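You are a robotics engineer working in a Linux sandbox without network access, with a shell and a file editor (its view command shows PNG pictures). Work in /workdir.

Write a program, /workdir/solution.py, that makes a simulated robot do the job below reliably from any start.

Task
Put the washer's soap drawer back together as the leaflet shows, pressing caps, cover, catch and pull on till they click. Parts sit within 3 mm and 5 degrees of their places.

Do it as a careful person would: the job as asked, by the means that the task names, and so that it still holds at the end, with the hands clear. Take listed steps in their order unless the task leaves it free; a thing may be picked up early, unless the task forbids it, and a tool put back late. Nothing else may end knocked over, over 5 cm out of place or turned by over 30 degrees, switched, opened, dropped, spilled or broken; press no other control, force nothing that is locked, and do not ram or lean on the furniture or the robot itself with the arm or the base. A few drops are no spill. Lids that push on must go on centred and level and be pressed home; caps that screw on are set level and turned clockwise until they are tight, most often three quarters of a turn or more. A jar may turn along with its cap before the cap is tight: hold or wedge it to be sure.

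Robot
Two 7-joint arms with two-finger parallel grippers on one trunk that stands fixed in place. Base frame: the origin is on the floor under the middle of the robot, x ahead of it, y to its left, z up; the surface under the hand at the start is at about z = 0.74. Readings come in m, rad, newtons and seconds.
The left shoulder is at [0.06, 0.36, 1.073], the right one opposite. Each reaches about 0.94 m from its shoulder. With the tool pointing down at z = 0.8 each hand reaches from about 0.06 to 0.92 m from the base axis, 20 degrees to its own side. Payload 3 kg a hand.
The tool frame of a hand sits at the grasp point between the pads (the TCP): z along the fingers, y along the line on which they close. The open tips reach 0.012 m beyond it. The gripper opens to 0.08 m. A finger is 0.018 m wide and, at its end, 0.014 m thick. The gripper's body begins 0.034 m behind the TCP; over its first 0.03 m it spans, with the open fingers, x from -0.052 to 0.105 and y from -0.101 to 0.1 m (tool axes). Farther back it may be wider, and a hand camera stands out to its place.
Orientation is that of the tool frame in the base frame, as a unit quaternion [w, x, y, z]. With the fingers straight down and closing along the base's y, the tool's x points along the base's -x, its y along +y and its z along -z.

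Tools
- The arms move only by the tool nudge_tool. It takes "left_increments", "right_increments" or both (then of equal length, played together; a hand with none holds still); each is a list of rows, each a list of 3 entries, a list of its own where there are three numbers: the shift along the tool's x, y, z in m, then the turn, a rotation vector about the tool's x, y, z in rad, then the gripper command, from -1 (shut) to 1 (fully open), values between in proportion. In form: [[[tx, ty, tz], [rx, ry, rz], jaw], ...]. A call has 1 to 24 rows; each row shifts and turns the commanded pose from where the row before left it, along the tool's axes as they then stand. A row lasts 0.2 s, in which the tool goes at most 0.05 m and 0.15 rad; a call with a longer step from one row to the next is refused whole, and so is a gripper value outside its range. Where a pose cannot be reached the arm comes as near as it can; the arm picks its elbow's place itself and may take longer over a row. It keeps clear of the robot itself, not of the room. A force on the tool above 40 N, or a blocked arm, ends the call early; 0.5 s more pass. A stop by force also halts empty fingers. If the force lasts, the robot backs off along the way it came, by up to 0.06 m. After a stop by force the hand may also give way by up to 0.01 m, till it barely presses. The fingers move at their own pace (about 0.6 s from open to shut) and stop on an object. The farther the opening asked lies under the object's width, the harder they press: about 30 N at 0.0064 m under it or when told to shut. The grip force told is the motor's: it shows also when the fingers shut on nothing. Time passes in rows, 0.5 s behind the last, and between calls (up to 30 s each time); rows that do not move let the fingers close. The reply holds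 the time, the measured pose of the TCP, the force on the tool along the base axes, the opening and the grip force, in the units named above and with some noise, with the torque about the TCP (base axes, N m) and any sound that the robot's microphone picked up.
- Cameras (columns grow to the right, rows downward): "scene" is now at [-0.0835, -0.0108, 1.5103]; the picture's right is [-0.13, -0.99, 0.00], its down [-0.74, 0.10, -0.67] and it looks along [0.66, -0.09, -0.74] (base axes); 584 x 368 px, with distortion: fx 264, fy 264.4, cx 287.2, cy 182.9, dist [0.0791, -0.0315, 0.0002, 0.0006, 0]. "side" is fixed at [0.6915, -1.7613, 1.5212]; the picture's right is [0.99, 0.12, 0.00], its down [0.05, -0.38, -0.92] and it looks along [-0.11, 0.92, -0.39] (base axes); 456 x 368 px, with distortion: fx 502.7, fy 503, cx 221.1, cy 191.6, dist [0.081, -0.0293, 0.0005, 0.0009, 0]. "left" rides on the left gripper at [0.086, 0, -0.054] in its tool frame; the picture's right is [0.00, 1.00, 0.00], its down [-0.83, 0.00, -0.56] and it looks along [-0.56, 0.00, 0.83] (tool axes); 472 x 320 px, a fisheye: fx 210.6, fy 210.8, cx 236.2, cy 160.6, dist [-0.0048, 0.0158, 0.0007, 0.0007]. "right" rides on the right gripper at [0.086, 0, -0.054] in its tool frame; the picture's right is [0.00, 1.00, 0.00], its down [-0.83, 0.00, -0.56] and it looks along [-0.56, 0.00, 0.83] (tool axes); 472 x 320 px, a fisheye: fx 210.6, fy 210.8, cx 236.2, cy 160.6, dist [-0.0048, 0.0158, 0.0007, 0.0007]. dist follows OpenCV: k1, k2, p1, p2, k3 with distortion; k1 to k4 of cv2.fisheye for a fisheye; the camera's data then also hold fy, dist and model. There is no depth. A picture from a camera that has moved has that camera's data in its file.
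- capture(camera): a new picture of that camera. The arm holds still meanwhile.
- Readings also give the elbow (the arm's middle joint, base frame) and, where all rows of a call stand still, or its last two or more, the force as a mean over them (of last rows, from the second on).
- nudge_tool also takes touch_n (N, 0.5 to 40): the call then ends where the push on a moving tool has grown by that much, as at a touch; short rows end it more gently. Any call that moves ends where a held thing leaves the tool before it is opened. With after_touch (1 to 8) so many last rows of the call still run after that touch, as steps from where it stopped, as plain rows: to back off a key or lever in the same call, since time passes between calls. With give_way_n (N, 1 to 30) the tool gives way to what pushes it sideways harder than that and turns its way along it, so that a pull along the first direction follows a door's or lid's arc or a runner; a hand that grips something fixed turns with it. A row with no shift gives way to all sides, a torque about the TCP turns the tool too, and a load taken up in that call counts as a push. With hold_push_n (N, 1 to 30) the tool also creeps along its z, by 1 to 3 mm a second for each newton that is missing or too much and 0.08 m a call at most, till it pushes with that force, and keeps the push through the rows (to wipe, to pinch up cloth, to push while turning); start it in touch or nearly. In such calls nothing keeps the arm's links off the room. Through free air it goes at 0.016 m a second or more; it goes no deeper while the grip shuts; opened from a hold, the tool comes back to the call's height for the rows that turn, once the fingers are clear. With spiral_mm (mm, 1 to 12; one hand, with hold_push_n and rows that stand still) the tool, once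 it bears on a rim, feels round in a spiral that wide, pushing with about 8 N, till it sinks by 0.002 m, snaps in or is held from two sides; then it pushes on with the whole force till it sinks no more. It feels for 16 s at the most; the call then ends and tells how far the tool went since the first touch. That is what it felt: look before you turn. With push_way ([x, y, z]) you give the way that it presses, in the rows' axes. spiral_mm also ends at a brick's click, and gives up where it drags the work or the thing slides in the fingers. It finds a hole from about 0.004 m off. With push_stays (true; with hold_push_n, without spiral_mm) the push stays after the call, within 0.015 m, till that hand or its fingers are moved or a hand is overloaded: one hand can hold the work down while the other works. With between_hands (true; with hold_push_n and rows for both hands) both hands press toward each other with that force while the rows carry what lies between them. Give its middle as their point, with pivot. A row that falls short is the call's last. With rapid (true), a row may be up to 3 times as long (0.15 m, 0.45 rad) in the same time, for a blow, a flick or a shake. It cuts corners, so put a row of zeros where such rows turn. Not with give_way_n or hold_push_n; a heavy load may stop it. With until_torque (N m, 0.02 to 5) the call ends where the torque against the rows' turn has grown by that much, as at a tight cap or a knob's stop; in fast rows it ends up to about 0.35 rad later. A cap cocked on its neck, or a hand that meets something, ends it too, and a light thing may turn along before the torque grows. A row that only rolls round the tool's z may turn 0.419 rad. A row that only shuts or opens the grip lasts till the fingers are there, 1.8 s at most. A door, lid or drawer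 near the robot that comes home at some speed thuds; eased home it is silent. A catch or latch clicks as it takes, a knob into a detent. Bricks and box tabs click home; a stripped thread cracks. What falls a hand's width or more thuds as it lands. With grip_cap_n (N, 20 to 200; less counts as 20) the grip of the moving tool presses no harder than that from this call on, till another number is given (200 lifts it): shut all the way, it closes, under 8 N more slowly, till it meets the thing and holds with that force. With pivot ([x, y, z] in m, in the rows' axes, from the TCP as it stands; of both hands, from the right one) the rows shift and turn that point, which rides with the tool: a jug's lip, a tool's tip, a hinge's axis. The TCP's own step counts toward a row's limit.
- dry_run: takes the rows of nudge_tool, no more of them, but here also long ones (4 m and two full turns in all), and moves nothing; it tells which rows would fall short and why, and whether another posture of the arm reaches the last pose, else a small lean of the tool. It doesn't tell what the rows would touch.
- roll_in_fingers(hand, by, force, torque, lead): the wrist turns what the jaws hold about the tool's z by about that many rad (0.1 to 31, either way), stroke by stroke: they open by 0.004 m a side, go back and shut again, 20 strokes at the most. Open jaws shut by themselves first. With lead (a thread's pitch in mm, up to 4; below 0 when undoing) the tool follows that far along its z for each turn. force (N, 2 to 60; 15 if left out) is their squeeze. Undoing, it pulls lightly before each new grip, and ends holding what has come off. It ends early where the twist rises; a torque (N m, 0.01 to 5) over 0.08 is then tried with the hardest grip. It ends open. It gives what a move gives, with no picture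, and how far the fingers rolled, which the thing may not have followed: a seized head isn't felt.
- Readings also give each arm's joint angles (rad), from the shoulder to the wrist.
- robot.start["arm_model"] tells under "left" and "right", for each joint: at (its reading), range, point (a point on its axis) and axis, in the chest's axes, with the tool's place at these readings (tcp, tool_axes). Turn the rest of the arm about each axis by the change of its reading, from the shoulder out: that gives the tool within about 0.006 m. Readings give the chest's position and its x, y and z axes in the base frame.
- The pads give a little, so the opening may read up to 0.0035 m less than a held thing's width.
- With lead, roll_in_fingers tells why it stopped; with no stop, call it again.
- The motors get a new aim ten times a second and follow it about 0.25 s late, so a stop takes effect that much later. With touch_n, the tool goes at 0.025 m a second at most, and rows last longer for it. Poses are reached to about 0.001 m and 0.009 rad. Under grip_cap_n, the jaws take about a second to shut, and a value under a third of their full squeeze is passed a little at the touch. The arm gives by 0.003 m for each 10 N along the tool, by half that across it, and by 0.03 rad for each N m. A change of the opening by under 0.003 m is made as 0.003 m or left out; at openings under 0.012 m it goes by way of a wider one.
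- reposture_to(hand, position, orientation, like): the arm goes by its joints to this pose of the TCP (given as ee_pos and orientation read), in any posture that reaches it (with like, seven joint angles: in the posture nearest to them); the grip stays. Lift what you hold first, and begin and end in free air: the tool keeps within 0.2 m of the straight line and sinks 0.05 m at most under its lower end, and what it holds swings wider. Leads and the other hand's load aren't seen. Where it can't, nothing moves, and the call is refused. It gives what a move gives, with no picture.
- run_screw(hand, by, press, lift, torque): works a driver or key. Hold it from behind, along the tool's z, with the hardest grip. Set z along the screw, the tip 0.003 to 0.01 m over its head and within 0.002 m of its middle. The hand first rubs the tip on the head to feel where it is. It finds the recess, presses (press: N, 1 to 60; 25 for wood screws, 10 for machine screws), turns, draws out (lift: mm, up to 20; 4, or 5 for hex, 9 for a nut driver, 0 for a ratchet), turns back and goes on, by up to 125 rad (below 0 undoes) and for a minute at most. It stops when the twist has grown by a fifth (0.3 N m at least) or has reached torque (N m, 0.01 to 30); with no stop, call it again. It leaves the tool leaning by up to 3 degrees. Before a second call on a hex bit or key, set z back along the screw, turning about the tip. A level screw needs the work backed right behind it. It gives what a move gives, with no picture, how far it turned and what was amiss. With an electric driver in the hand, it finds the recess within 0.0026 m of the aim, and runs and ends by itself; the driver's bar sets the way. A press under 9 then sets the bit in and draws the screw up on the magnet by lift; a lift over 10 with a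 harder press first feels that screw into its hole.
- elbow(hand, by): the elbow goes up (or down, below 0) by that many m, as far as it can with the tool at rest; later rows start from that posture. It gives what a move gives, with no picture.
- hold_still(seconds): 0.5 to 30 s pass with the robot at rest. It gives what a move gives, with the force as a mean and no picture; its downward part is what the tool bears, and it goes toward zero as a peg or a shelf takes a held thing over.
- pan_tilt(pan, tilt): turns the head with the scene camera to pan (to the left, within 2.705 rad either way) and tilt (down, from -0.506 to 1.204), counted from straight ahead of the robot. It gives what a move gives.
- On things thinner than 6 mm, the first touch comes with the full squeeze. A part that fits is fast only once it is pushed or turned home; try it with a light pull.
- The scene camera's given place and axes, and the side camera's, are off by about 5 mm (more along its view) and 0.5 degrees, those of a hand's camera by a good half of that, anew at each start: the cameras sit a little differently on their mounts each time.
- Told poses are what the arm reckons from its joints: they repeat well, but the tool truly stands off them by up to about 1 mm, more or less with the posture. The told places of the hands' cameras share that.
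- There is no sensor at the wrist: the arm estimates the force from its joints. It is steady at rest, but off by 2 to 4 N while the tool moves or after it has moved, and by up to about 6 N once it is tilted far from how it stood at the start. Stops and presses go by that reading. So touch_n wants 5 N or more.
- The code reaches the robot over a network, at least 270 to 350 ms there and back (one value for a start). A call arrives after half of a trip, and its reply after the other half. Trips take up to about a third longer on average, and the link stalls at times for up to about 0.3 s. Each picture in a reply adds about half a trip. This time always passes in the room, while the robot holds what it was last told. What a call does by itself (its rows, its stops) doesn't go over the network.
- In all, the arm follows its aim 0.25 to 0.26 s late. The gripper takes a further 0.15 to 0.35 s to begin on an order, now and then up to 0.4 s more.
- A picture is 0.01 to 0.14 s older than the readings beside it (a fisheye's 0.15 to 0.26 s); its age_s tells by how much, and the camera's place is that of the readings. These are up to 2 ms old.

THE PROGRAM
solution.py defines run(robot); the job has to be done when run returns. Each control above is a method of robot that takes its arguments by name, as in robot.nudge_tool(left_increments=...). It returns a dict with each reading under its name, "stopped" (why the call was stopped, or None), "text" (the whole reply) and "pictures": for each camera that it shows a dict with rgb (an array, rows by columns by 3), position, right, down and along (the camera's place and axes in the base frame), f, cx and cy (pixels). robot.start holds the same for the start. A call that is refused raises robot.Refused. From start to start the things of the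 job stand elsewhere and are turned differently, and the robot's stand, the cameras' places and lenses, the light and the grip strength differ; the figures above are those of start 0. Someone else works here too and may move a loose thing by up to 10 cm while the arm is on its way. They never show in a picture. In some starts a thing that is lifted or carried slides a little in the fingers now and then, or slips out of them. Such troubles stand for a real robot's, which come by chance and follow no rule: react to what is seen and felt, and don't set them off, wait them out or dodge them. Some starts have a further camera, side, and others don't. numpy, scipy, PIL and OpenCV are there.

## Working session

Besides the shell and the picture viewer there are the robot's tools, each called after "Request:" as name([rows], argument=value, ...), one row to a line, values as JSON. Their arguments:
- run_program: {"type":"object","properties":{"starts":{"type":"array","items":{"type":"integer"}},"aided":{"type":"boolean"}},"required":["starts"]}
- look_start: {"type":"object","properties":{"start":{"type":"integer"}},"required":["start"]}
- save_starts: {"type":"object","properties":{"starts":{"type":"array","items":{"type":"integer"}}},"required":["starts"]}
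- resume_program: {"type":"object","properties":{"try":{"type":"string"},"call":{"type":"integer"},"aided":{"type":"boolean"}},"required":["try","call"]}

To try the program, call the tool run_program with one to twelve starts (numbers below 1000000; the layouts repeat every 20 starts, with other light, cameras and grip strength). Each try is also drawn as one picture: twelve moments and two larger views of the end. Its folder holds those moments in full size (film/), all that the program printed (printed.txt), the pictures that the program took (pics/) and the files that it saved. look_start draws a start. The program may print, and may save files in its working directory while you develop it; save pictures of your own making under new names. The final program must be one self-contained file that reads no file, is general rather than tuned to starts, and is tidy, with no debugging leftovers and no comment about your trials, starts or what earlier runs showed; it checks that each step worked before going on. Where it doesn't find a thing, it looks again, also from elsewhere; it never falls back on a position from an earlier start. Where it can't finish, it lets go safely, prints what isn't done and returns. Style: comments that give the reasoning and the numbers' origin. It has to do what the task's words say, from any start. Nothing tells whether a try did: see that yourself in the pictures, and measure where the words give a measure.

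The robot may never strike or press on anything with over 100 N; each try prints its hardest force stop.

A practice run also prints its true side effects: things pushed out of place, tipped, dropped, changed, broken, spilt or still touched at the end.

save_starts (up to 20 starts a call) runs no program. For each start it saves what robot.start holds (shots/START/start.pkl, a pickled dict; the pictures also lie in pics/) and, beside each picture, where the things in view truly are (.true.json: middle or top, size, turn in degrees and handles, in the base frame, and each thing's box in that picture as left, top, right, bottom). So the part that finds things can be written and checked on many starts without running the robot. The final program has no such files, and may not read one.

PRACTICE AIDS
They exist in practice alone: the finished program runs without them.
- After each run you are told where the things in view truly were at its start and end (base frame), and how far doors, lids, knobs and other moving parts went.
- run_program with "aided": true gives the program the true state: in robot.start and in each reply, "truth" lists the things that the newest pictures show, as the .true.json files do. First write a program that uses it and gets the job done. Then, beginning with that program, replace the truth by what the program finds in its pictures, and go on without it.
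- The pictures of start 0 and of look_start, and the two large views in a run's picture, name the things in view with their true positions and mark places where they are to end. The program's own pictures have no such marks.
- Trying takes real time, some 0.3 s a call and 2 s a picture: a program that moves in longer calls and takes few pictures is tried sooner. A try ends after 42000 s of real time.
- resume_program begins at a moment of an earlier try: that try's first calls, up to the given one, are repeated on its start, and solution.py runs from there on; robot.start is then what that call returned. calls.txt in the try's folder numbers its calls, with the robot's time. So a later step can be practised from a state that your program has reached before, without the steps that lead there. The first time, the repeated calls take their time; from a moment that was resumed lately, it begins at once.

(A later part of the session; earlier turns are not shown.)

```bash
cd /workdir && ls && ls src w && wc -l src/*.py && ls runs | tail -20
```

```text
pics
runs
shots
solution.py
src
start0
w
src:
a_geo.py
b_shape.py
c_parts.py
d_fit.py
e_arm.py
f_move.py
g_find.py
h_plan.py
i_look.py
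j_job.py

w:
base0.py
build.py
cal12.pkl
cam.py
capend.py
dlog.py
dtrace.py
fits.py
hv.py
layouts.pkl
layouts.py
leaf.png
leaf.py
lib.py
m.png
m1.png
m2.png
m3.png
meas.py
meas2.py
mont.py
ov.py
plan_view.py
poses12.pkl
rp.py
scenes0.png
scenes1.png
show.py
sub.py
sub2.py
sum.py
sv.py
t1.py
t2.py
t3.py
t4.py
t5.py
t5.sh
t6.py
tr.py
track.py
x_aided.py
x_survey.py
   88 src/a_geo.py
  174 src/b_shape.py
   90 src/c_parts.py
  263 src/d_fit.py
  106 src/e_arm.py
  224 src/f_move.py
  100 src/g_find.py
  257 src/h_plan.py
  250 src/i_look.py
  261 src/j_job.py
 1813 total
009_start106
009_start107
009_start108
009_start109
009_start110
010_start19
010_start4
011_start13
011_start16
011_start19
011_start4
012_start13
012_start19
012_start4
013_start0
013_start13
013_start16
013_start19
013_start4
013_start7
```

```bash
cd /workdir && cat src/a_geo.py src/b_shape.py src/c_parts.py
```

```text
from collections import namedtuple
from functools import cached_property, lru_cache
from itertools import islice

import cv2
import numpy as np
from scipy import ndimage
from scipy.spatial import ConvexHull
from scipy.spatial.transform import Rotation

MM = 0.001
DEG = np.pi / 180
HANDS = ("left", "right")


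# ----------------------------------------------------------------------------
# Poses are 4 x 4 matrices.
# ----------------------------------------------------------------------------

def pose(position=(0, 0, 0), rotation=None):
    T = np.eye(4)
    T[:3, 3] = position
    if rotation is not None:
        T[:3, :3] = rotation
    return T


def shift(x=0.0, y=0.0, z=0.0):
    return pose((x, y, z))


def turn(x=0.0, y=0.0, z=0.0):
    """The pose that turns by this rotation vector."""
    return pose(rotation=cv2.Rodrigues(np.array([x, y, z], float))[0])


def rotvec(T):
    return Rotation.from_matrix(T[:3, :3]).as_rotvec()


def inv(T):
    return pose(-T[:3, :3].T @ T[:3, 3], T[:3, :3].T)


def apply(T, points):
    return np.asarray(points) @ T[:3, :3].T + T[:3, 3]


def apply_each(poses, points):
    """The points under each of many poses."""
    return points @ np.swapaxes(poses[..., :3, :3], -1, -2) + poses[..., None, :3, 3]


def raised(T, by):
    return shift(z=by) @ T


def nudged(T, step):
    """T after a small step (shift, rotation vector) along its own axes."""
    return T @ shift(*step[:3]) @ turn(*step[3:])


def step_between(A, B):
    """The step for which nudged(A, step) is B."""
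    D = inv(A) @ B
    return np.r_[D[:3, 3], rotvec(D)]


def apart(A, B):
    """Distance and angle between two poses."""
    step = step_between(A, B)
    return np.linalg.norm(step[:3]), np.linalg.norm(step[3:])


def between(A, B, share):
    return nudged(A, step_between(A, B) * share)


def heading_of(v):
    return np.arctan2(v[1], v[0])


def wrap(angle):
    return (angle + np.pi) % (2 * np.pi) - np.pi


def unit(v):
    return v / (np.linalg.norm(v, axis=-1, keepdims=True) + 1e-12)


# ----------------------------------------------------------------------------
# Shapes: unions of convex prisms, given in mm.
# ----------------------------------------------------------------------------

class Prism:
    """A convex outline drawn out from lo to hi along the x (0), y (1) or z (2) axis."""

    def __init__(self, outline, lo, hi, axis=2, drawn=True):
        order = np.roll([0, 1, 2], axis + 1)
        outline = np.asarray(outline, float)[ConvexHull(outline).vertices] * MM
        count = len(outline)
        self.low = np.c_[outline, np.full(count, lo * MM)][:, order]
        self.high = np.c_[outline, np.full(count, hi * MM)][:, order]
        self.corners, self.axis = np.vstack([self.low, self.high]), np.eye(3)[axis]
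        self.sides = unit(np.cross(np.roll(self.low, -1, 0) - self.low, self.axis))
        self.normals = np.vstack([self.sides, self.axis, -self.axis])
        self.offsets = np.r_[np.sum(self.sides * self.low, 1), hi * MM, -lo * MM]
        self.drawn = drawn          # False: it hides and collides, but shows no clear edges

    def edges(self):
        """Each edge as its two ends and the normals of its two faces."""
        for i, side in enumerate(self.sides):
            j = (i + 1) % len(self.sides)
            yield self.high[i], self.high[j], self.axis, side
            yield self.low[i], self.low[j], -self.axis, side
            yield self.low[j], self.high[j], side, self.sides[j]

    def skin(self, mesh):
        """Points all over its sides, about mesh apart."""
        def marks(a, b):
            return np.linspace(a, b, 2 + int(np.linalg.norm(b - a) / mesh))

        ring = np.vstack([marks(a, b)[1:] for a, b in zip(self.low, np.roll(self.low, -1, 0))])
        return (ring[:, None] + marks(0, self.high[0] - self.low[0])).reshape(-1, 3)


def rounded(u0, u1, v0, v1, radius):
    """Outline of a rectangle with rounded corners, counter-clockwise."""
    if radius == 0:
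        return [(u1, v1), (u0, v1), (u0, v0), (u1, v0)]
    centres = rounded(u0 + radius, u1 - radius, v0 + radius, v1 - radius, 0)
    return [(u + radius * np.cos(a), v + radius * np.sin(a))
            for k, (u, v) in enumerate(centres) for a in (k + np.arange(4) / 3) * np.pi / 2]


def box(x0, x1, y0, y1, z0, z1, radius=0, drawn=True):
    return Prism(rounded(min(x0, x1), max(x0, x1), min(y0, y1), max(y0, y1), radius),
                 z0, z1, drawn=drawn)


def plate(half_thick, half_wide, z0, z1, radius):
    """A plate across the x axis."""
    return Prism(rounded(-half_wide, half_wide, z0, z1, radius), -half_thick, half_thick, axis=0)


def cylinder(x, y, radius, z0, z1, drawn=True):
    a = np.arange(7.5, 360, 15) * DEG
    return Prism(np.c_[x + radius * np.cos(a), y + radius * np.sin(a)], z0, z1, drawn=drawn)


def tub(half_long, half_wide, wall, floor, height):
    """An open box."""
    a, b = half_long, half_wide
    return [box(-a, a, -b, b, 0, floor), box(-a, a, b - wall, b, 0, height),
            box(-a, a, -b, wall - b, 0, height), box(a - wall, a, -b, b, 0, height),
            box(-a, wall - a, -b, b, 0, height)]


class Shape:
    """Prisms with points along the convex edges of their union, for fitting to pictures.

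    The box round the first few (main) prisms is the block by which a part is first recognised.
    """

    def __init__(self, prisms, tone="white", main=1, mesh=8 * MM):
        self.prisms, self.tone = prisms, tone
        self.normals = np.vstack([p.normals for p in prisms])
        self.offsets = np.concatenate([p.offsets for p in prisms])
        self.starts = np.cumsum([0] + [len(p.offsets) for p in prisms[:-1]])
        self.corners = np.vstack([p.corners for p in prisms])
        self.lo, self.hi = self.corners.min(0), self.corners.max(0)
        self.middle = (self.lo + self.hi) / 2
        block = np.vstack([p.corners for p in prisms[:main]])
        self.block = block.min(0), block.max(0)
        self.size = np.linalg.norm(self.hi - self.lo)
        self.skin = np.vstack([p.skin(mesh) for p in prisms])
        spacing = np.clip(np.max(self.hi - self.lo) / 80, 0.7 * MM, 2 * MM)
        rows = []
        for number, (a, b, n1, n2) in enumerate(e for p in prisms if p.drawn for e in p.edges()):
            count = max(1, round(np.linalg.norm(b - a) / spacing))
            along = (np.arange(count)[:, None] + 0.5) / count
            rows.append(np.c_[a + along * (b - a),
                              np.tile(np.r_[unit(b - a), n1, n2, number], (count, 1))])
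        rows = np.vstack(rows) if rows else np.zeros((0, 13))
        # An edge of one prism is an edge of the union only if both its faces end there.
        P, n1, n2, e = rows[:, :3], rows[:, 6:9], rows[:, 9:12], 0.15 * MM
        square = np.sum(n1 * n2, 1) < 0.5
        buried = self.distance(P + e * (n1 + n2)) < 0
        for probe in (n1 - n2, n2 - n1):
            buried |= square & (self.distance(P + e * probe) < 0)
        rows = rows[~buried]
        self.points, self.tangents = rows[:, :3], rows[:, 3:6]
        self.face1, self.face2, self.edge = rows[:, 6:9], rows[:, 9:12], rows[:, 12].astype(int)

    def distance(self, points):
        """How far points lie outside (below 0: inside); too little off corners, never too much."""
        if len(points) == 0:
            return np.zeros(0)
        heights = points @ self.normals.T - self.offsets
        return np.maximum.reduceat(heights, self.starts, axis=1).min(1)

    def nearest(self, points, far):
        """The least distance of these points, or far if none is nearer."""
        points = points[np.all((points > self.lo - far) & (points < self.hi + far), 1)]
        return min(far, self.distance(points).min()) if len(points) else far

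    def crossing(self, eye, points):
        """Where the sight lines enter and leave each prism (0 at the eye, 1 at the point)."""
        slope = (points - eye) @ self.normals.T
        slope[np.abs(slope) < 1e-12] = 1e-12
        t = (self.offsets - self.normals @ eye) / slope
        enter = np.maximum.reduceat(np.where(slope < 0, t, 0), self.starts, axis=1)
        leave = np.minimum.reduceat(np.where(slope > 0, t, np.inf), self.starts, axis=1)
        return np.where(enter < leave, enter, np.inf)

    def first_hit(self, eye, points):
        return self.crossing(eye, points).min(1) if len(points) else np.zeros(0)


def gap(one, A, other, B, far):
    """The room between two shapes at poses A and B, or far if there is more."""
    D = inv(A) @ B
    if np.linalg.norm(apply(D, other.middle) - one.middle) > (one.size + other.size) / 2 + far:
        return far
    return min(one.nearest(apply(D, other.skin), far), other.nearest(apply(inv(D), one.skin), far))


class Relief:
    """How high the table and what stands on it reach, for every square mm.

    What lies above the relief is free, and so is the straight way down to it.
    """

    ORIGIN, CELLS = np.array([0.1, -1.0]), (1200, 2000)

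    def __init__(self, solids, table):
        heights = np.full(self.CELLS, table, np.float32)
        for shape, T in solids:
            for prism in shape.prisms:
                cells = self.cells(apply(T, prism.corners))
                patch = tuple(slice(lo, hi + 1) for lo, hi in zip(cells.min(0), cells.max(0)))
                spots = self.ORIGIN + np.moveaxis(np.mgrid[patch], 0, -1) * MM
                normals = prism.normals @ T[:3, :3].T + [0, 0, 1e-9]
                z = (prism.offsets + normals @ T[:3, 3] - spots @ normals[:, :2].T) / normals[:, 2]
                top, bottom = z[..., normals[:, 2] > 0].min(-1), z[..., normals[:, 2] < 0].max(-1)
                heights[patch] = np.maximum(heights[patch], np.where(top > bottom, top, 0))
        self.widened = {0: heights}

    def cells(self, points):
        return np.clip(np.rint((points[..., :2] - self.ORIGIN) / MM).astype(int), 0, np.array(self.CELLS) - 1)

    def above(self, points, margin):
        """How far points lie above all that is within margin mm to their sides."""
        if margin not in self.widened:
            self.widened[margin] = cv2.dilate(self.widened[0], np.ones((2 * margin + 1,) * 2, np.uint8))
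        cells = self.cells(points)
        return points[..., 2] - self.widened[margin][cells[..., 0], cells[..., 1]]

    def clearance(self, shape, poses, margin):
        """How far a shape stays above the relief at each of many poses."""
        batches = np.array_split(poses, 1 + len(poses) // 300)
        return np.concatenate([self.above(apply_each(b, shape.skin), margin).min(1) for b in batches])


# ----------------------------------------------------------------------------
# The drawer. Each part's frame lies under its foot, with z up as it is mounted; the body's x
# points to the rail for the front panel. The sizes were measured in the cameras' pictures.
# ----------------------------------------------------------------------------

def ribs(x, y, along, depth, height):
    """A pair of guide ribs that stand out by depth along the x (0) or y (1) axis from (x, y)."""
    inner, outer = 2.3, 4.5
    if along == 0:
        return [box(x, x + depth, y + s * inner, y + s * outer, 0, height) for s in (-1, 1)]
    return [box(x + s * inner, x + s * outer, y, y + depth, 0, height) for s in (-1, 1)]


SHAPES = {
    "body": Shape(tub(120, 62.5, 2.5, 4, 52)
                  + ribs(117.5, 0, 0, -6, 46) + ribs(-117.5, 0, 0, 6, 46)
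                  + ribs(31, 60, 1, -6, 46) + ribs(-31, -60, 1, 6, 46)
                  + [cylinder(75, 31, 7.3, 0, 15.5), cylinder(75, 31, 4.8, 0, 34),
                     box(-101.3, -83.3, -38, -24, 0, 35.5), box(-98.3, -86.3, -35.2, -26.8, 0, 44),
                     box(120, 125, -12, 12, 2.5, 50), box(125, 129, -22, 22, 2.5, 51)], main=5),
    "divider": Shape([box(-116, 116, -1.9, 1.9, 0, 46)]
                     + ribs(31, 1.5, 1, 6, 44) + ribs(-31, -1.5, 1, -6, 44), "grey"),
    "green": Shape([plate(1.9, 28, 0, 51, 3)], "green"),
    "gate": Shape([plate(1.9, 28, 0, 44, 2), plate(1.9, 13, 20, 60, 6)], "orange"),
    "insert": Shape(tub(66, 28, 2.5, 2.5, 42)
                    + [box(18.5, 21.7, -27, 27, 0, 37), cylinder(-28.1, 0, 4.9, 0, 30)], "blue", main=5),
    "cover": Shape([box(-66, 66, -27.5, 27.5, 7.5, 10.3, 3), box(-22, 22, -3.5, 3.5, 8, 26, 1),
                    box(-63, 63, -25, 25, 0, 8, drawn=False)], "blue"),
    "catch": Shape([box(-15, 15, -10, 10, 12, 22, 4), box(-13, 13, -9, 9, 0, 13, 2)], "red", main=2),
    "cap": Shape([cylinder(0, 0, 9, 0, 27)], "purple"),
    "panel": Shape([box(-10, 10, -75, 75, 0, 71, 2), box(10, 27.7, -51.7, 51.7, 1, 21.7),
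                    cylinder(19.3, 35, 2.8, 20, 31.5), cylinder(19.3, -35, 2.8, 20, 31.5)]),
    "pull": Shape([box(-8.5, 8.5, -52, 52, 0, 20, 4)], "silver"),
    "rack": Shape([box(-110, 110, -55, 55, 0, 6)], "orange"),
    "leaflet": Shape([box(-209, 209, -95, 95, 0, 1, drawn=False),
                      Prism([(-96, 0), (39, 265), (42, 265), (96, 0)], -210, 210, 0)], mesh=40 * MM),
}

# The leaflet's steps in their order: on which part each belongs, where in that part's frame (mm),
# and how far it slides from the first engagement to there.
Seat = namedtuple("Seat", "base place travel")
SEATS = {"divider": Seat("body", (0, 0, 4), 44), "green": Seat("body", (31, 31, 4), 44),
         "gate": Seat("body", (-31, -31, 4), 44), "insert": Seat("body", (-42.5, 31, 4), 46),
         "cap1": Seat("insert", (-28.1, 0, 11.5), 18), "cap2": Seat("body", (75, 31, 15.5), 18),
         "cover": Seat("insert", (0, 0, 34.6), 7.5), "catch": Seat("body", (-92.3, -31, 35.5), 8.5),
         "panel": Seat("body", (130.5, 0, 0.5), 50), "pull": Seat("panel", (19.3, 0, 21.7), 10)}
CLICKING = ("cap", "cover", "catch", "pull")

# How many turns about its upright axis leave a part the same, where that is not two.
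FOLD = {"body": 1, "leaflet": 1, "insert": 1, "panel": 1, "cap": 12}

# The sockets in a part's underside: their places along y, and how far from each the face is solid (mm).
SOCKETS = {"cap": ((0,), 7.2), "catch": ((0,), 7), "pull": ((-35, 35), 6)}

# Which of its own directions may point down when a part lies free, the usual one first.
UPRIGHT, OVER = (0, 0, -1), (0, 0, 1)
RESTS = {"divider": [UPRIGHT, (0, 1, 0)], "green": [(1, 0, 0)], "gate": [(1, 0, 0)],
         "insert": [UPRIGHT, (0, 1, 0), (0, -1, 0), OVER], "cover": [UPRIGHT, (0, 1, 2), OVER],
         "catch": [UPRIGHT, (0, 1, 0), (1, 0, 0), OVER], "cap": [(1, 0, 0), UPRIGHT, OVER],
         "panel": [UPRIGHT, (-1, 0, 0), (1, 0, 0)], "pull": [UPRIGHT, (1, 0, 0), OVER]}


def kind(name):
    """The two caps are called cap1 and cap2."""
    return name.rstrip("12")


def shape_of(name):
    return SHAPES[kind(name)]


def twins(name):
    count = FOLD.get(kind(name), 2)
    return np.array([turn(z=2 * np.pi * i / count) for i in range(count)])


@lru_cache(None)
def rests(part):
    """The poses in which a part lies still on the plane z = 0, with its middle over the origin."""
    shape, poses = SHAPES[part], []
    planes = ConvexHull(shape.corners - shape.middle).equations
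    for down in RESTS.get(part, [UPRIGHT]):
        for _ in range(4):          # it tips onto the face of its hull that lies under its middle
            *down, depth = planes[np.argmax(planes[:, :3] @ down / -planes[:, 3])]
        axis = np.cross(down, UPRIGHT) + [1e-6, 0, 0]
        R = turn(*unit(axis) * np.arccos(np.clip(-down[2], -1, 1)))
        poses.append(shift(z=-depth) @ R @ shift(*-shape.middle))
    return poses
```

```bash
cd /workdir && cat src/d_fit.py src/e_arm.py
```

```text
# ----------------------------------------------------------------------------
# Pictures, and fitting shapes to their edges.
# ----------------------------------------------------------------------------

BRIGHT = np.array([0.3, 0.5, 0.2])
# Mixes of red, green and blue that are 0 on anything grey or white and high on a part's colour.
TONES = {"green": (-0.6, 1.0, -0.4), "orange": (1.0, 0.0, -1.0), "blue": (-1.0, 0.3, 0.7),
         "red": (1.0, -0.6, -0.4), "purple": (0.4, -1.0, 0.6)}
# How far a hand's camera may sit off its told place, by the robot's description (most along its view).
MOUNT = np.array([3 * MM, 3 * MM, 5 * MM, 0.4 * DEG, 0.4 * DEG, 0.4 * DEG])


class Picture:
    """One picture of a hand's fisheye camera."""

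    def __init__(self, shot, hand, mounts):
        self.hand, self.mounts = hand, mounts
        self.hands = []             # (shape, pose) of what the robot itself hides
        self.loads = {}             # poses of the parts that it holds
        axes = np.array([shot["right"], shot["down"], shot["along"]], float).T
        self.told = pose(shot["position"], Rotation.from_matrix(axes).as_matrix())
        self.tool = self.told @ inv(LENS)
        self.focal = np.array([shot["f"], shot.get("fy", shot["f"])])
        self.centre = np.array([shot["cx"], shot["cy"]])
        self.dist = np.asarray(shot["dist"], float)
        self.rgb = np.asarray(shot["rgb"], np.float32)
        self.size = np.array(self.rgb.shape[1::-1])
        # The table fills most of a picture and is grey: it gives the colour cast and exposure.
        inner = self.rgb[:self.size[1] * 2 // 3:3, self.size[0] // 5:-self.size[0] // 5:3]
        inner = inner.reshape(-1, 3) + 1
        cast = np.median(inner / (inner @ BRIGHT)[:, None], axis=0)
        self.image = (self.rgb / cast).astype(np.float32)
        self.smooth = {}
        self.slip = np.eye(4)

    @property
    def camera(self):
        """Where the camera truly is: the told place, its mount's error and this picture's own."""
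        return self.told @ self.mounts[self.hand] @ self.slip

    def pixels(self, points):
        """Pixels of points given in the camera's own axes."""
        r = np.hypot(points[..., 0], points[..., 1]) + 1e-12
        angle = np.arctan2(r, points[..., 2])
        bent = angle * np.polyval(np.r_[self.dist[::-1], 1], angle * angle)
        return self.centre + self.focal * points[..., :2] * (bent / r)[..., None]

    def project(self, points):
        return self.pixels(apply(inv(self.camera), points))

    def rays(self, pixels):
        flat = (np.asarray(pixels, float) - self.centre) / self.focal
        bent = np.linalg.norm(flat, axis=-1) + 1e-12
        angle = bent
        for _ in range(6):
            angle = bent / np.polyval(np.r_[self.dist[::-1], 1], angle * angle)
        own = np.concatenate([flat * (np.sin(angle) / bent)[..., None], np.cos(angle)[..., None]], -1)
        return own @ self.camera[:3, :3].T

    def inside(self, pixels, margin=3):
        """Within the frame and within the lens's circle, which spans the picture's width."""
        return (np.all((pixels > margin) & (pixels < self.size - 1 - margin), -1)
                & (np.linalg.norm(pixels - self.centre, axis=-1) < self.size[0] / 2 - 4 - margin))

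    def shows(self, points, solids):
        """Which of these points lie in the picture and behind none of the solids."""
        seen = self.inside(self.project(points))
        for shape, T in solids:
            seen &= shape.first_hit(apply(inv(T), self.camera[:3, 3]), apply(inv(T), points)) > 0.995
        return seen

    @cached_property
    def open(self):
        """1 at the pixels that show the room rather than the robot's hands, else 0."""
        pixels = np.moveaxis(np.mgrid[:self.size[1]:4, :self.size[0]:4][::-1], 0, -1) + 1.5
        seen = self.shows(self.camera[:3, 3] + self.rays(pixels.reshape(-1, 2)), self.hands)
        mask = cv2.erode(seen.reshape(pixels.shape[:2]).astype(np.float32), np.ones((3, 3)))
        return cv2.resize(mask, tuple(self.size))

    def sample(self, pixels, blur=0.5):
        if blur not in self.smooth:
            self.smooth[blur] = cv2.GaussianBlur(self.image, (0, 0), blur)
        flat = np.ascontiguousarray(pixels, np.float32).reshape(len(pixels), -1, 2)
        values = cv2.remap(self.smooth[blur], flat, None, cv2.INTER_CUBIC, borderMode=cv2.BORDER_REPLICATE)
        return values.reshape(pixels.shape[:-1] + (3,))


class Outline:
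    """The edges of a shape at a pose that a picture should show, with what to expect at each.

    Light comes from above, so a top face is brighter than what adjoins it. A coloured part has
    more of its colour than what lies behind it, and a white part is brighter than the table.
    """

    def __init__(self, shape, T, picture, others=(), pitch=1.5):
        eye = apply(inv(T), picture.camera[:3, 3])
        sight = unit(eye - shape.points)
        f1, f2 = np.sum(shape.face1 * sight, 1), np.sum(shape.face2 * sight, 1)
        up = T[2, :3]
        rim = (f1 > 0) != (f2 > 0)
        first = np.where(rim, f1 > 0, shape.face1 @ up > shape.face2 @ up)[:, None]
        face, other = np.where(first, shape.face1, shape.face2), np.where(first, shape.face2, shape.face1)
        square = np.sum(face * other, 1) < 0.5
        top = (face @ up > 0.7) & square
        keep = np.flatnonzero(rim | (top & (f1 > 0) & (f2 > 0)))
        pixels = picture.project(apply(T, shape.points[keep]))
        keep, pixels = keep[picture.inside(pixels)], pixels[picture.inside(pixels)]
        cells = np.c_[np.floor(pixels / pitch), shape.edge[keep]] @ [1, 1e3, 1e6]
        keep = keep[np.sort(np.unique(cells, return_index=True)[1])]

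        points, sight = shape.points[keep], sight[keep]
        across = unit(np.cross(shape.tangents[keep], sight))
        outward = np.where(rim[keep, None], face[keep] + other[keep], other[keep])
        across *= np.sign(np.sum(across * outward, 1))[:, None]
        seen = shape.first_hit(eye, points + 0.05 * MM * (face[keep] + other[keep])) > 0.999
        behind = shape.first_hit(eye, points + 0.4 * MM * across) < np.inf
        world = apply(T, points + 0.4 * MM * across)
        light_behind = np.zeros(len(keep), bool)
        for blocker, B in others:
            hit = blocker.first_hit(apply(inv(B), picture.camera[:3, 3]), apply(inv(B), world))
            seen &= hit > 0.995
            light_behind |= hit < np.inf
        free, top = rim[keep] & ~behind, top[keep]

        mix = np.zeros((len(keep), 3))
        mix[top] = BRIGHT
        either = np.zeros(len(keep), bool)
        if shape.tone in TONES:
            mix[free] = TONES[shape.tone]
        elif shape.tone == "white":
            mix[free] = BRIGHT
            either = free & light_behind & ~top
        else:
            mix[free] = BRIGHT
            either = free & (light_behind | ~top)
        use = seen & mix.any(1)
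        self.picture, self.index = picture, keep[use]
        self.points, self.across, self.mix = points[use], across[use], mix[use]
        self.either, self.free, self.top = either[use], free[use], top[use]
        self.tangents, self.edge = shape.tangents[self.index], shape.edge[self.index]

    def __len__(self):
        return len(self.index)

    def in_picture(self, T):
        """The pixels of the edge points and the unit normals there, pointing outward."""
        to_camera = inv(self.picture.camera) @ T
        at, ahead, out = (self.picture.pixels(apply(to_camera, self.points + 0.1 * MM * d))
                          for d in (0, self.tangents, self.across))
        normal = unit((ahead - at)[:, ::-1] * [1, -1])
        return at, normal * np.sign(np.sum(normal * (out - at), 1))[:, None]

    def measure(self, T, reach):
        """Finds the nearest fitting edge within reach pixels: (pixels, normals, contrast)."""
        at, normal = self.in_picture(T)
        offsets = np.arange(-reach - 1, reach + 1.01, 0.5)
        colours = self.picture.sample(at[:, None] + offsets[:, None] * normal[:, None])
        profile = np.einsum("nkc,nc->nk", colours, self.mix)
        # Neighbours on one straight edge are averaged against the grain.
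        joined = (self.edge[1:] == self.edge[:-1]) & (np.linalg.norm(np.diff(at, axis=0), axis=1) < 6)
        for _ in range(2):
            flow = np.diff(profile, axis=0) * joined[:, None] / 3
            profile[:-1] += flow
            profile[1:] -= flow
        drop = profile[:, :-2] - profile[:, 2:]
        drop[self.either] = np.abs(drop[self.either])
        before, here, after = drop[:, :-2], drop[:, 1:-1], drop[:, 2:]
        offsets = offsets[2:-2]
        merit = np.where((here >= before) & (here > after), np.sqrt(np.maximum(here, 0)), 0)
        best = np.argmax(merit * np.exp(-0.5 * (offsets / (0.7 * reach)) ** 2), 1)
        row = np.arange(len(at))
        a, b, c = before[row, best], here[row, best], after[row, best]
        offset = offsets[best] + 0.25 * (a - c) / np.minimum(a - 2 * b + c, -1e-6)
        found = merit[row, best] > 0
        return at + np.where(found, offset, 0)[:, None] * normal, normal, np.where(found, b, 0)


def edge_rows(outline, T, targets, normals):
    """Misses in pixels, and how they change with a step of the shape and of the camera."""
    picture = outline.picture
    to_camera = inv(picture.camera) @ T
    points = apply(to_camera, outline.points)
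    at = picture.pixels(points)
    slope = np.stack([np.sum((picture.pixels(points + 1e-5 * d) - at) * normals, 1) / 1e-5
                      for d in np.eye(3)], 1)
    own = slope @ to_camera[:3, :3]
    return (np.sum((targets - at) * normals, 1), np.c_[own, np.cross(outline.points, own)],
            -np.c_[slope, np.cross(points, slope)])


def edge_weights(miss, contrast, reach):
    """Faint edges count less, and far-off ones (something else's) not at all."""
    near = np.clip(1 - (miss / max(1.5, reach)) ** 2, 0, 1) ** 2
    return near * np.clip((contrast - 1.5) / 8, 0, 1)


class Guess:
    """A pose that is to be fitted, and how far (mm, degrees) it may be off along a frame's axes."""

    def __init__(self, name, T, spread, frame=None):
        self.name, self.shape, self.prior, self.T = name, shape_of(name), T, T
        C = inv(T) @ (shift(*apply(T, self.shape.middle)) if frame is None else frame)
        R = C[:3, :3].T
        self.root = np.block([[R, R @ np.cross(C[:3, 3], np.eye(3))], [np.zeros((3, 3)), R]])
        self.root /= (np.array(spread) * np.repeat([MM, DEG], 3))[:, None]
        self.found, self.sought = [], []        # for each picture: how many of its edge points

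    @property
    def support(self):
        """The share of the expected edges that the pictures show; a handful of them proves little."""
        return np.sum(self.found) / (np.sum(self.sought) + 15)


def adjust(guesses, pictures, blockers, reaches=(8, 5, 3, 2, 2), slack=None, mount=None):
    """Fits poses to the edges in pictures by reweighted least squares.

    blockers lists for each picture the other (shape, pose) that may hide something. Each picture's
    camera may shift by its slack (mm); with mount, that hand's camera is calibrated as well.
    """
    first = 6 * len(guesses)
    size = first + 6 * len(pictures) + 6
    slack = [0.2] * len(pictures) if slack is None else slack
    for picture in pictures:
        picture.slip = np.eye(4)
    for reach in reaches:
        H, g = np.zeros((size, size)), np.zeros(size)

        def pull(at, root, off):
            H[at:at + 6, at:at + 6] += root.T @ root
            g[at:at + 6] -= root.T @ root @ off

        for i, guess in enumerate(guesses):
            pull(6 * i, guess.root, step_between(guess.prior, guess.T))
            guess.found, guess.sought = np.zeros((2, len(pictures)))
            rest = [(b.shape, b.T) for b in guesses if b is not guess]
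            for j, picture in enumerate(pictures):
                outline = Outline(guess.shape, guess.T, picture, rest + blockers[j])
                if len(outline) < 4:
                    continue
                targets, normals, contrast = outline.measure(guess.T, reach)
                miss, of_shape, of_camera = edge_rows(outline, guess.T, targets, normals)
                weight = edge_weights(miss, contrast, reach)
                J = np.zeros((len(miss), size))
                J[:, 6 * i:6 * i + 6], J[:, first + 6 * j:first + 6 * j + 6] = of_shape, of_camera
                J[:, -6:] = of_camera * (picture.hand == mount)
                H += J.T @ (J * weight[:, None])
                g += J.T @ (weight * miss)
                guess.found[j], guess.sought[j] = weight.sum(), len(weight)
        for j, picture in enumerate(pictures):
            pull(first + 6 * j, np.diag(np.repeat([1 / MM, 5 / DEG], 3)) / slack[j],
                 step_between(np.eye(4), picture.slip))
        mounts = pictures[0].mounts
        pull(size - 6, np.diag(1 / MOUNT),
             step_between(np.eye(4), mounts.get(mount, np.eye(4))))
        steps = np.linalg.solve(H, g).reshape(-1, 6)
        for guess, step in zip(guesses, steps):
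            guess.T = nudged(guess.T, step)
        for picture, step in zip(pictures, steps[len(guesses):]):
            picture.slip = nudged(picture.slip, step)
        if mount:
            mounts[mount] = nudged(mounts[mount], steps[-1])


# ----------------------------------------------------------------------------
# The hands' shape and the arms' kinematics.
# ----------------------------------------------------------------------------

DOWN = turn(y=np.pi)                        # the fingers point straight down
LENS = pose((0.086, 0, -0.054), np.array([[0, 1, 0], [-0.8268, 0, -0.5625], [-0.5625, 0, 0.8268]]).T)
TIP = 12 * MM                               # the fingers reach this far beyond the TCP
PAD = 3.5 * MM                              # the middle of the pads lies this far beyond it
WIDEST = 80 * MM
NARROWEST = 13 * MM                         # to less than this the jaws open by way of a wider gap
LINK = 75 * MM                              # the radius of the arm's links

# The palm, the box on its back, the camera on its stalk, and the wrist with its knob.
PALM = Shape([Prism([(-34, -19), (-34, 19), (-100, 32), (-100, -32)], -102, 102, 1, False),
              box(-55, -25, -17, 17, -81, -42, drawn=False),
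              Prism([(-72, 25), (-90, 25), (-46, 94), (-56, 108), (-68, 114), (-84, 100)], -14, 14, 1, False),
              box(-46, 46, -46, 46, -210, -100, 30, False), box(-28, 28, -87, 87, -160, -105, 20, False)],
             mesh=10 * MM)
CHIN = Shape(PALM.prisms[:1], mesh=10 * MM)        # what a hand's own camera sees of it


@lru_cache(None)
def fingers_at(half):
    """Both fingers, half mm from the middle: 14 mm thick at the pads, 26 mm farther back."""
    pad = [(0, 12), (14, 12), (14, -5), (0, -5)]
    shank = [(3, -5), (14, -5), (26, -22), (26, -35), (3, -35)]
    return Shape([Prism([(side * (half + y), z) for y, z in outline], -wide, wide, 0, False)
                  for side in (-1, 1) for outline, wide in ((pad, 9), (shank, 10.5))], mesh=3 * MM)


def fingers(opening):
    return fingers_at(round(opening / MM) / 2)


def viewpoint(target, heading, slope, distance, aside=0.0):
    """The tool's pose whose camera sees the target along a heading and down by a slope."""
    eye = target - distance * (turn(z=heading) @ turn(y=slope))[:3, 0]
    T = turn(z=heading + aside) @ turn(y=slope - np.arcsin(LENS[2, 2])) @ DOWN
    return shift(*(eye - T[:3, :3] @ LENS[:3, 3])) @ T


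class Arm:
    """Kinematics from robot.start["arm_model"], for many postures at once."""

    STRETCHED = 0.55        # the elbow's reading where the arm is all but straight

    def __init__(self, model, chest):
        self.at, self.range = np.array(model["at"]), np.array(model["range"])
        self.points, self.axes = apply(chest, model["point"]), unit(np.array(model["axis"]) @ chest[:3, :3].T)
        axes = Rotation.from_matrix(np.array(model["tool_axes"]).T).as_matrix()
        self.tool = chest @ pose(model["tcp"], axes)
        self.range[3, 0] = self.STRETCHED
        self.shoulder = self.points[0]

    def frames(self, q):
        """The tool's poses and the joints' points and axes at postures q (n x 7)."""
        R, t = np.tile(np.eye(3), (len(q), 1, 1)), np.zeros((len(q), 3))
        points, axes = [], []
        for point, axis, angle in zip(self.points, self.axes, (q - self.at).T):
            points.append(R @ point + t)
            axes.append(R @ axis)
            K = np.cross(np.eye(3), axis)
            R = R @ (np.eye(3) + np.sin(angle)[:, None, None] * K + (1 - np.cos(angle))[:, None, None] * K @ K)
            t = points[-1] - R @ point
        T = np.tile(np.eye(4), (len(q), 1, 1))
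        T[:, :3, :3], T[:, :3, 3] = R, t
        return T @ self.tool, np.stack(points, 1), np.stack(axes, 1)

    def solve(self, targets, seed=None):
        """Postures with the elbow up for these poses, and the room (rad) left to the joints' ends.

        The room is below 0 where a pose is out of reach.
        """
        targets = np.asarray(targets).reshape(-1, 4, 4)
        q = np.tile(self.at if seed is None else seed, (len(targets), 1))
        if seed is None:
            out, now = targets[:, :2, 3] - self.shoulder[:2], self.tool[:2, 3] - self.shoulder[:2]
            q[:, 0] += self.axes[0, 2] * (heading_of(out.T) - heading_of(now))
            T, _, axes = self.frames(q)
            D = np.swapaxes(T[:, :3, :3], 1, 2) @ targets[:, :3, :3]
            roll = np.arctan2(D[:, 1, 0] - D[:, 0, 1], D[:, 0, 0] + D[:, 1, 1])
            q[:, 6] += roll * np.sum(axes[:, 6] * T[:, :3, 2], 1)
        for damping in np.r_[np.full(12, 1e-2), np.full(12, 1e-3), np.full(4, 1e-5)]:
            T, points, axes = self.frames(q)
            twist = Rotation.from_matrix(targets[:, :3, :3] @ np.swapaxes(T[:, :3, :3], 1, 2)).as_rotvec()
            miss = np.c_[targets[:, :3, 3] - T[:, :3, 3], 0.3 * twist]
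            J = np.concatenate([np.cross(axes, T[:, None, :3, 3] - points), 0.3 * axes], 2)
            wish = -q * [0, 0, 0.3, 0, 0, 0, 0] * (damping > 1e-4)
            rest = miss - np.einsum("njk,nj->nk", J, wish)
            square = np.swapaxes(J, 1, 2) @ J + damping * np.eye(6)
            q += np.clip(wish + (J @ np.linalg.solve(square, rest[..., None]))[..., 0], -0.4, 0.4)
            q[:, :6] = np.clip(q[:, :6], *self.range[:6].T)
        if seed is None:
            q[:, 6] = self.range[6].mean() + wrap(q[:, 6] - self.range[6].mean())
        room = np.minimum(q - self.range[:, 0], self.range[:, 1] - q).min(1)
        return q, np.where(np.linalg.norm(miss, axis=1) < 1 * MM, room, -1)

    def balls(self, q):
        """Middles of balls of radius LINK that fill the upper arm, the forearm and the wrist."""
        _, points, axes = self.frames(np.reshape(q, (-1, 7)))
        shoulder, elbow, wrist = points[:, 0], points[:, 3], points[:, 4]
        last = points[:, 6] + axes[:, 6] * np.sum((wrist - points[:, 6]) * axes[:, 6], 1)[:, None]
        return np.concatenate([np.linspace(shoulder, elbow, 4, endpoint=False, axis=1),
                               np.linspace(elbow, wrist, 7, axis=1), last[:, None]], 1)
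```

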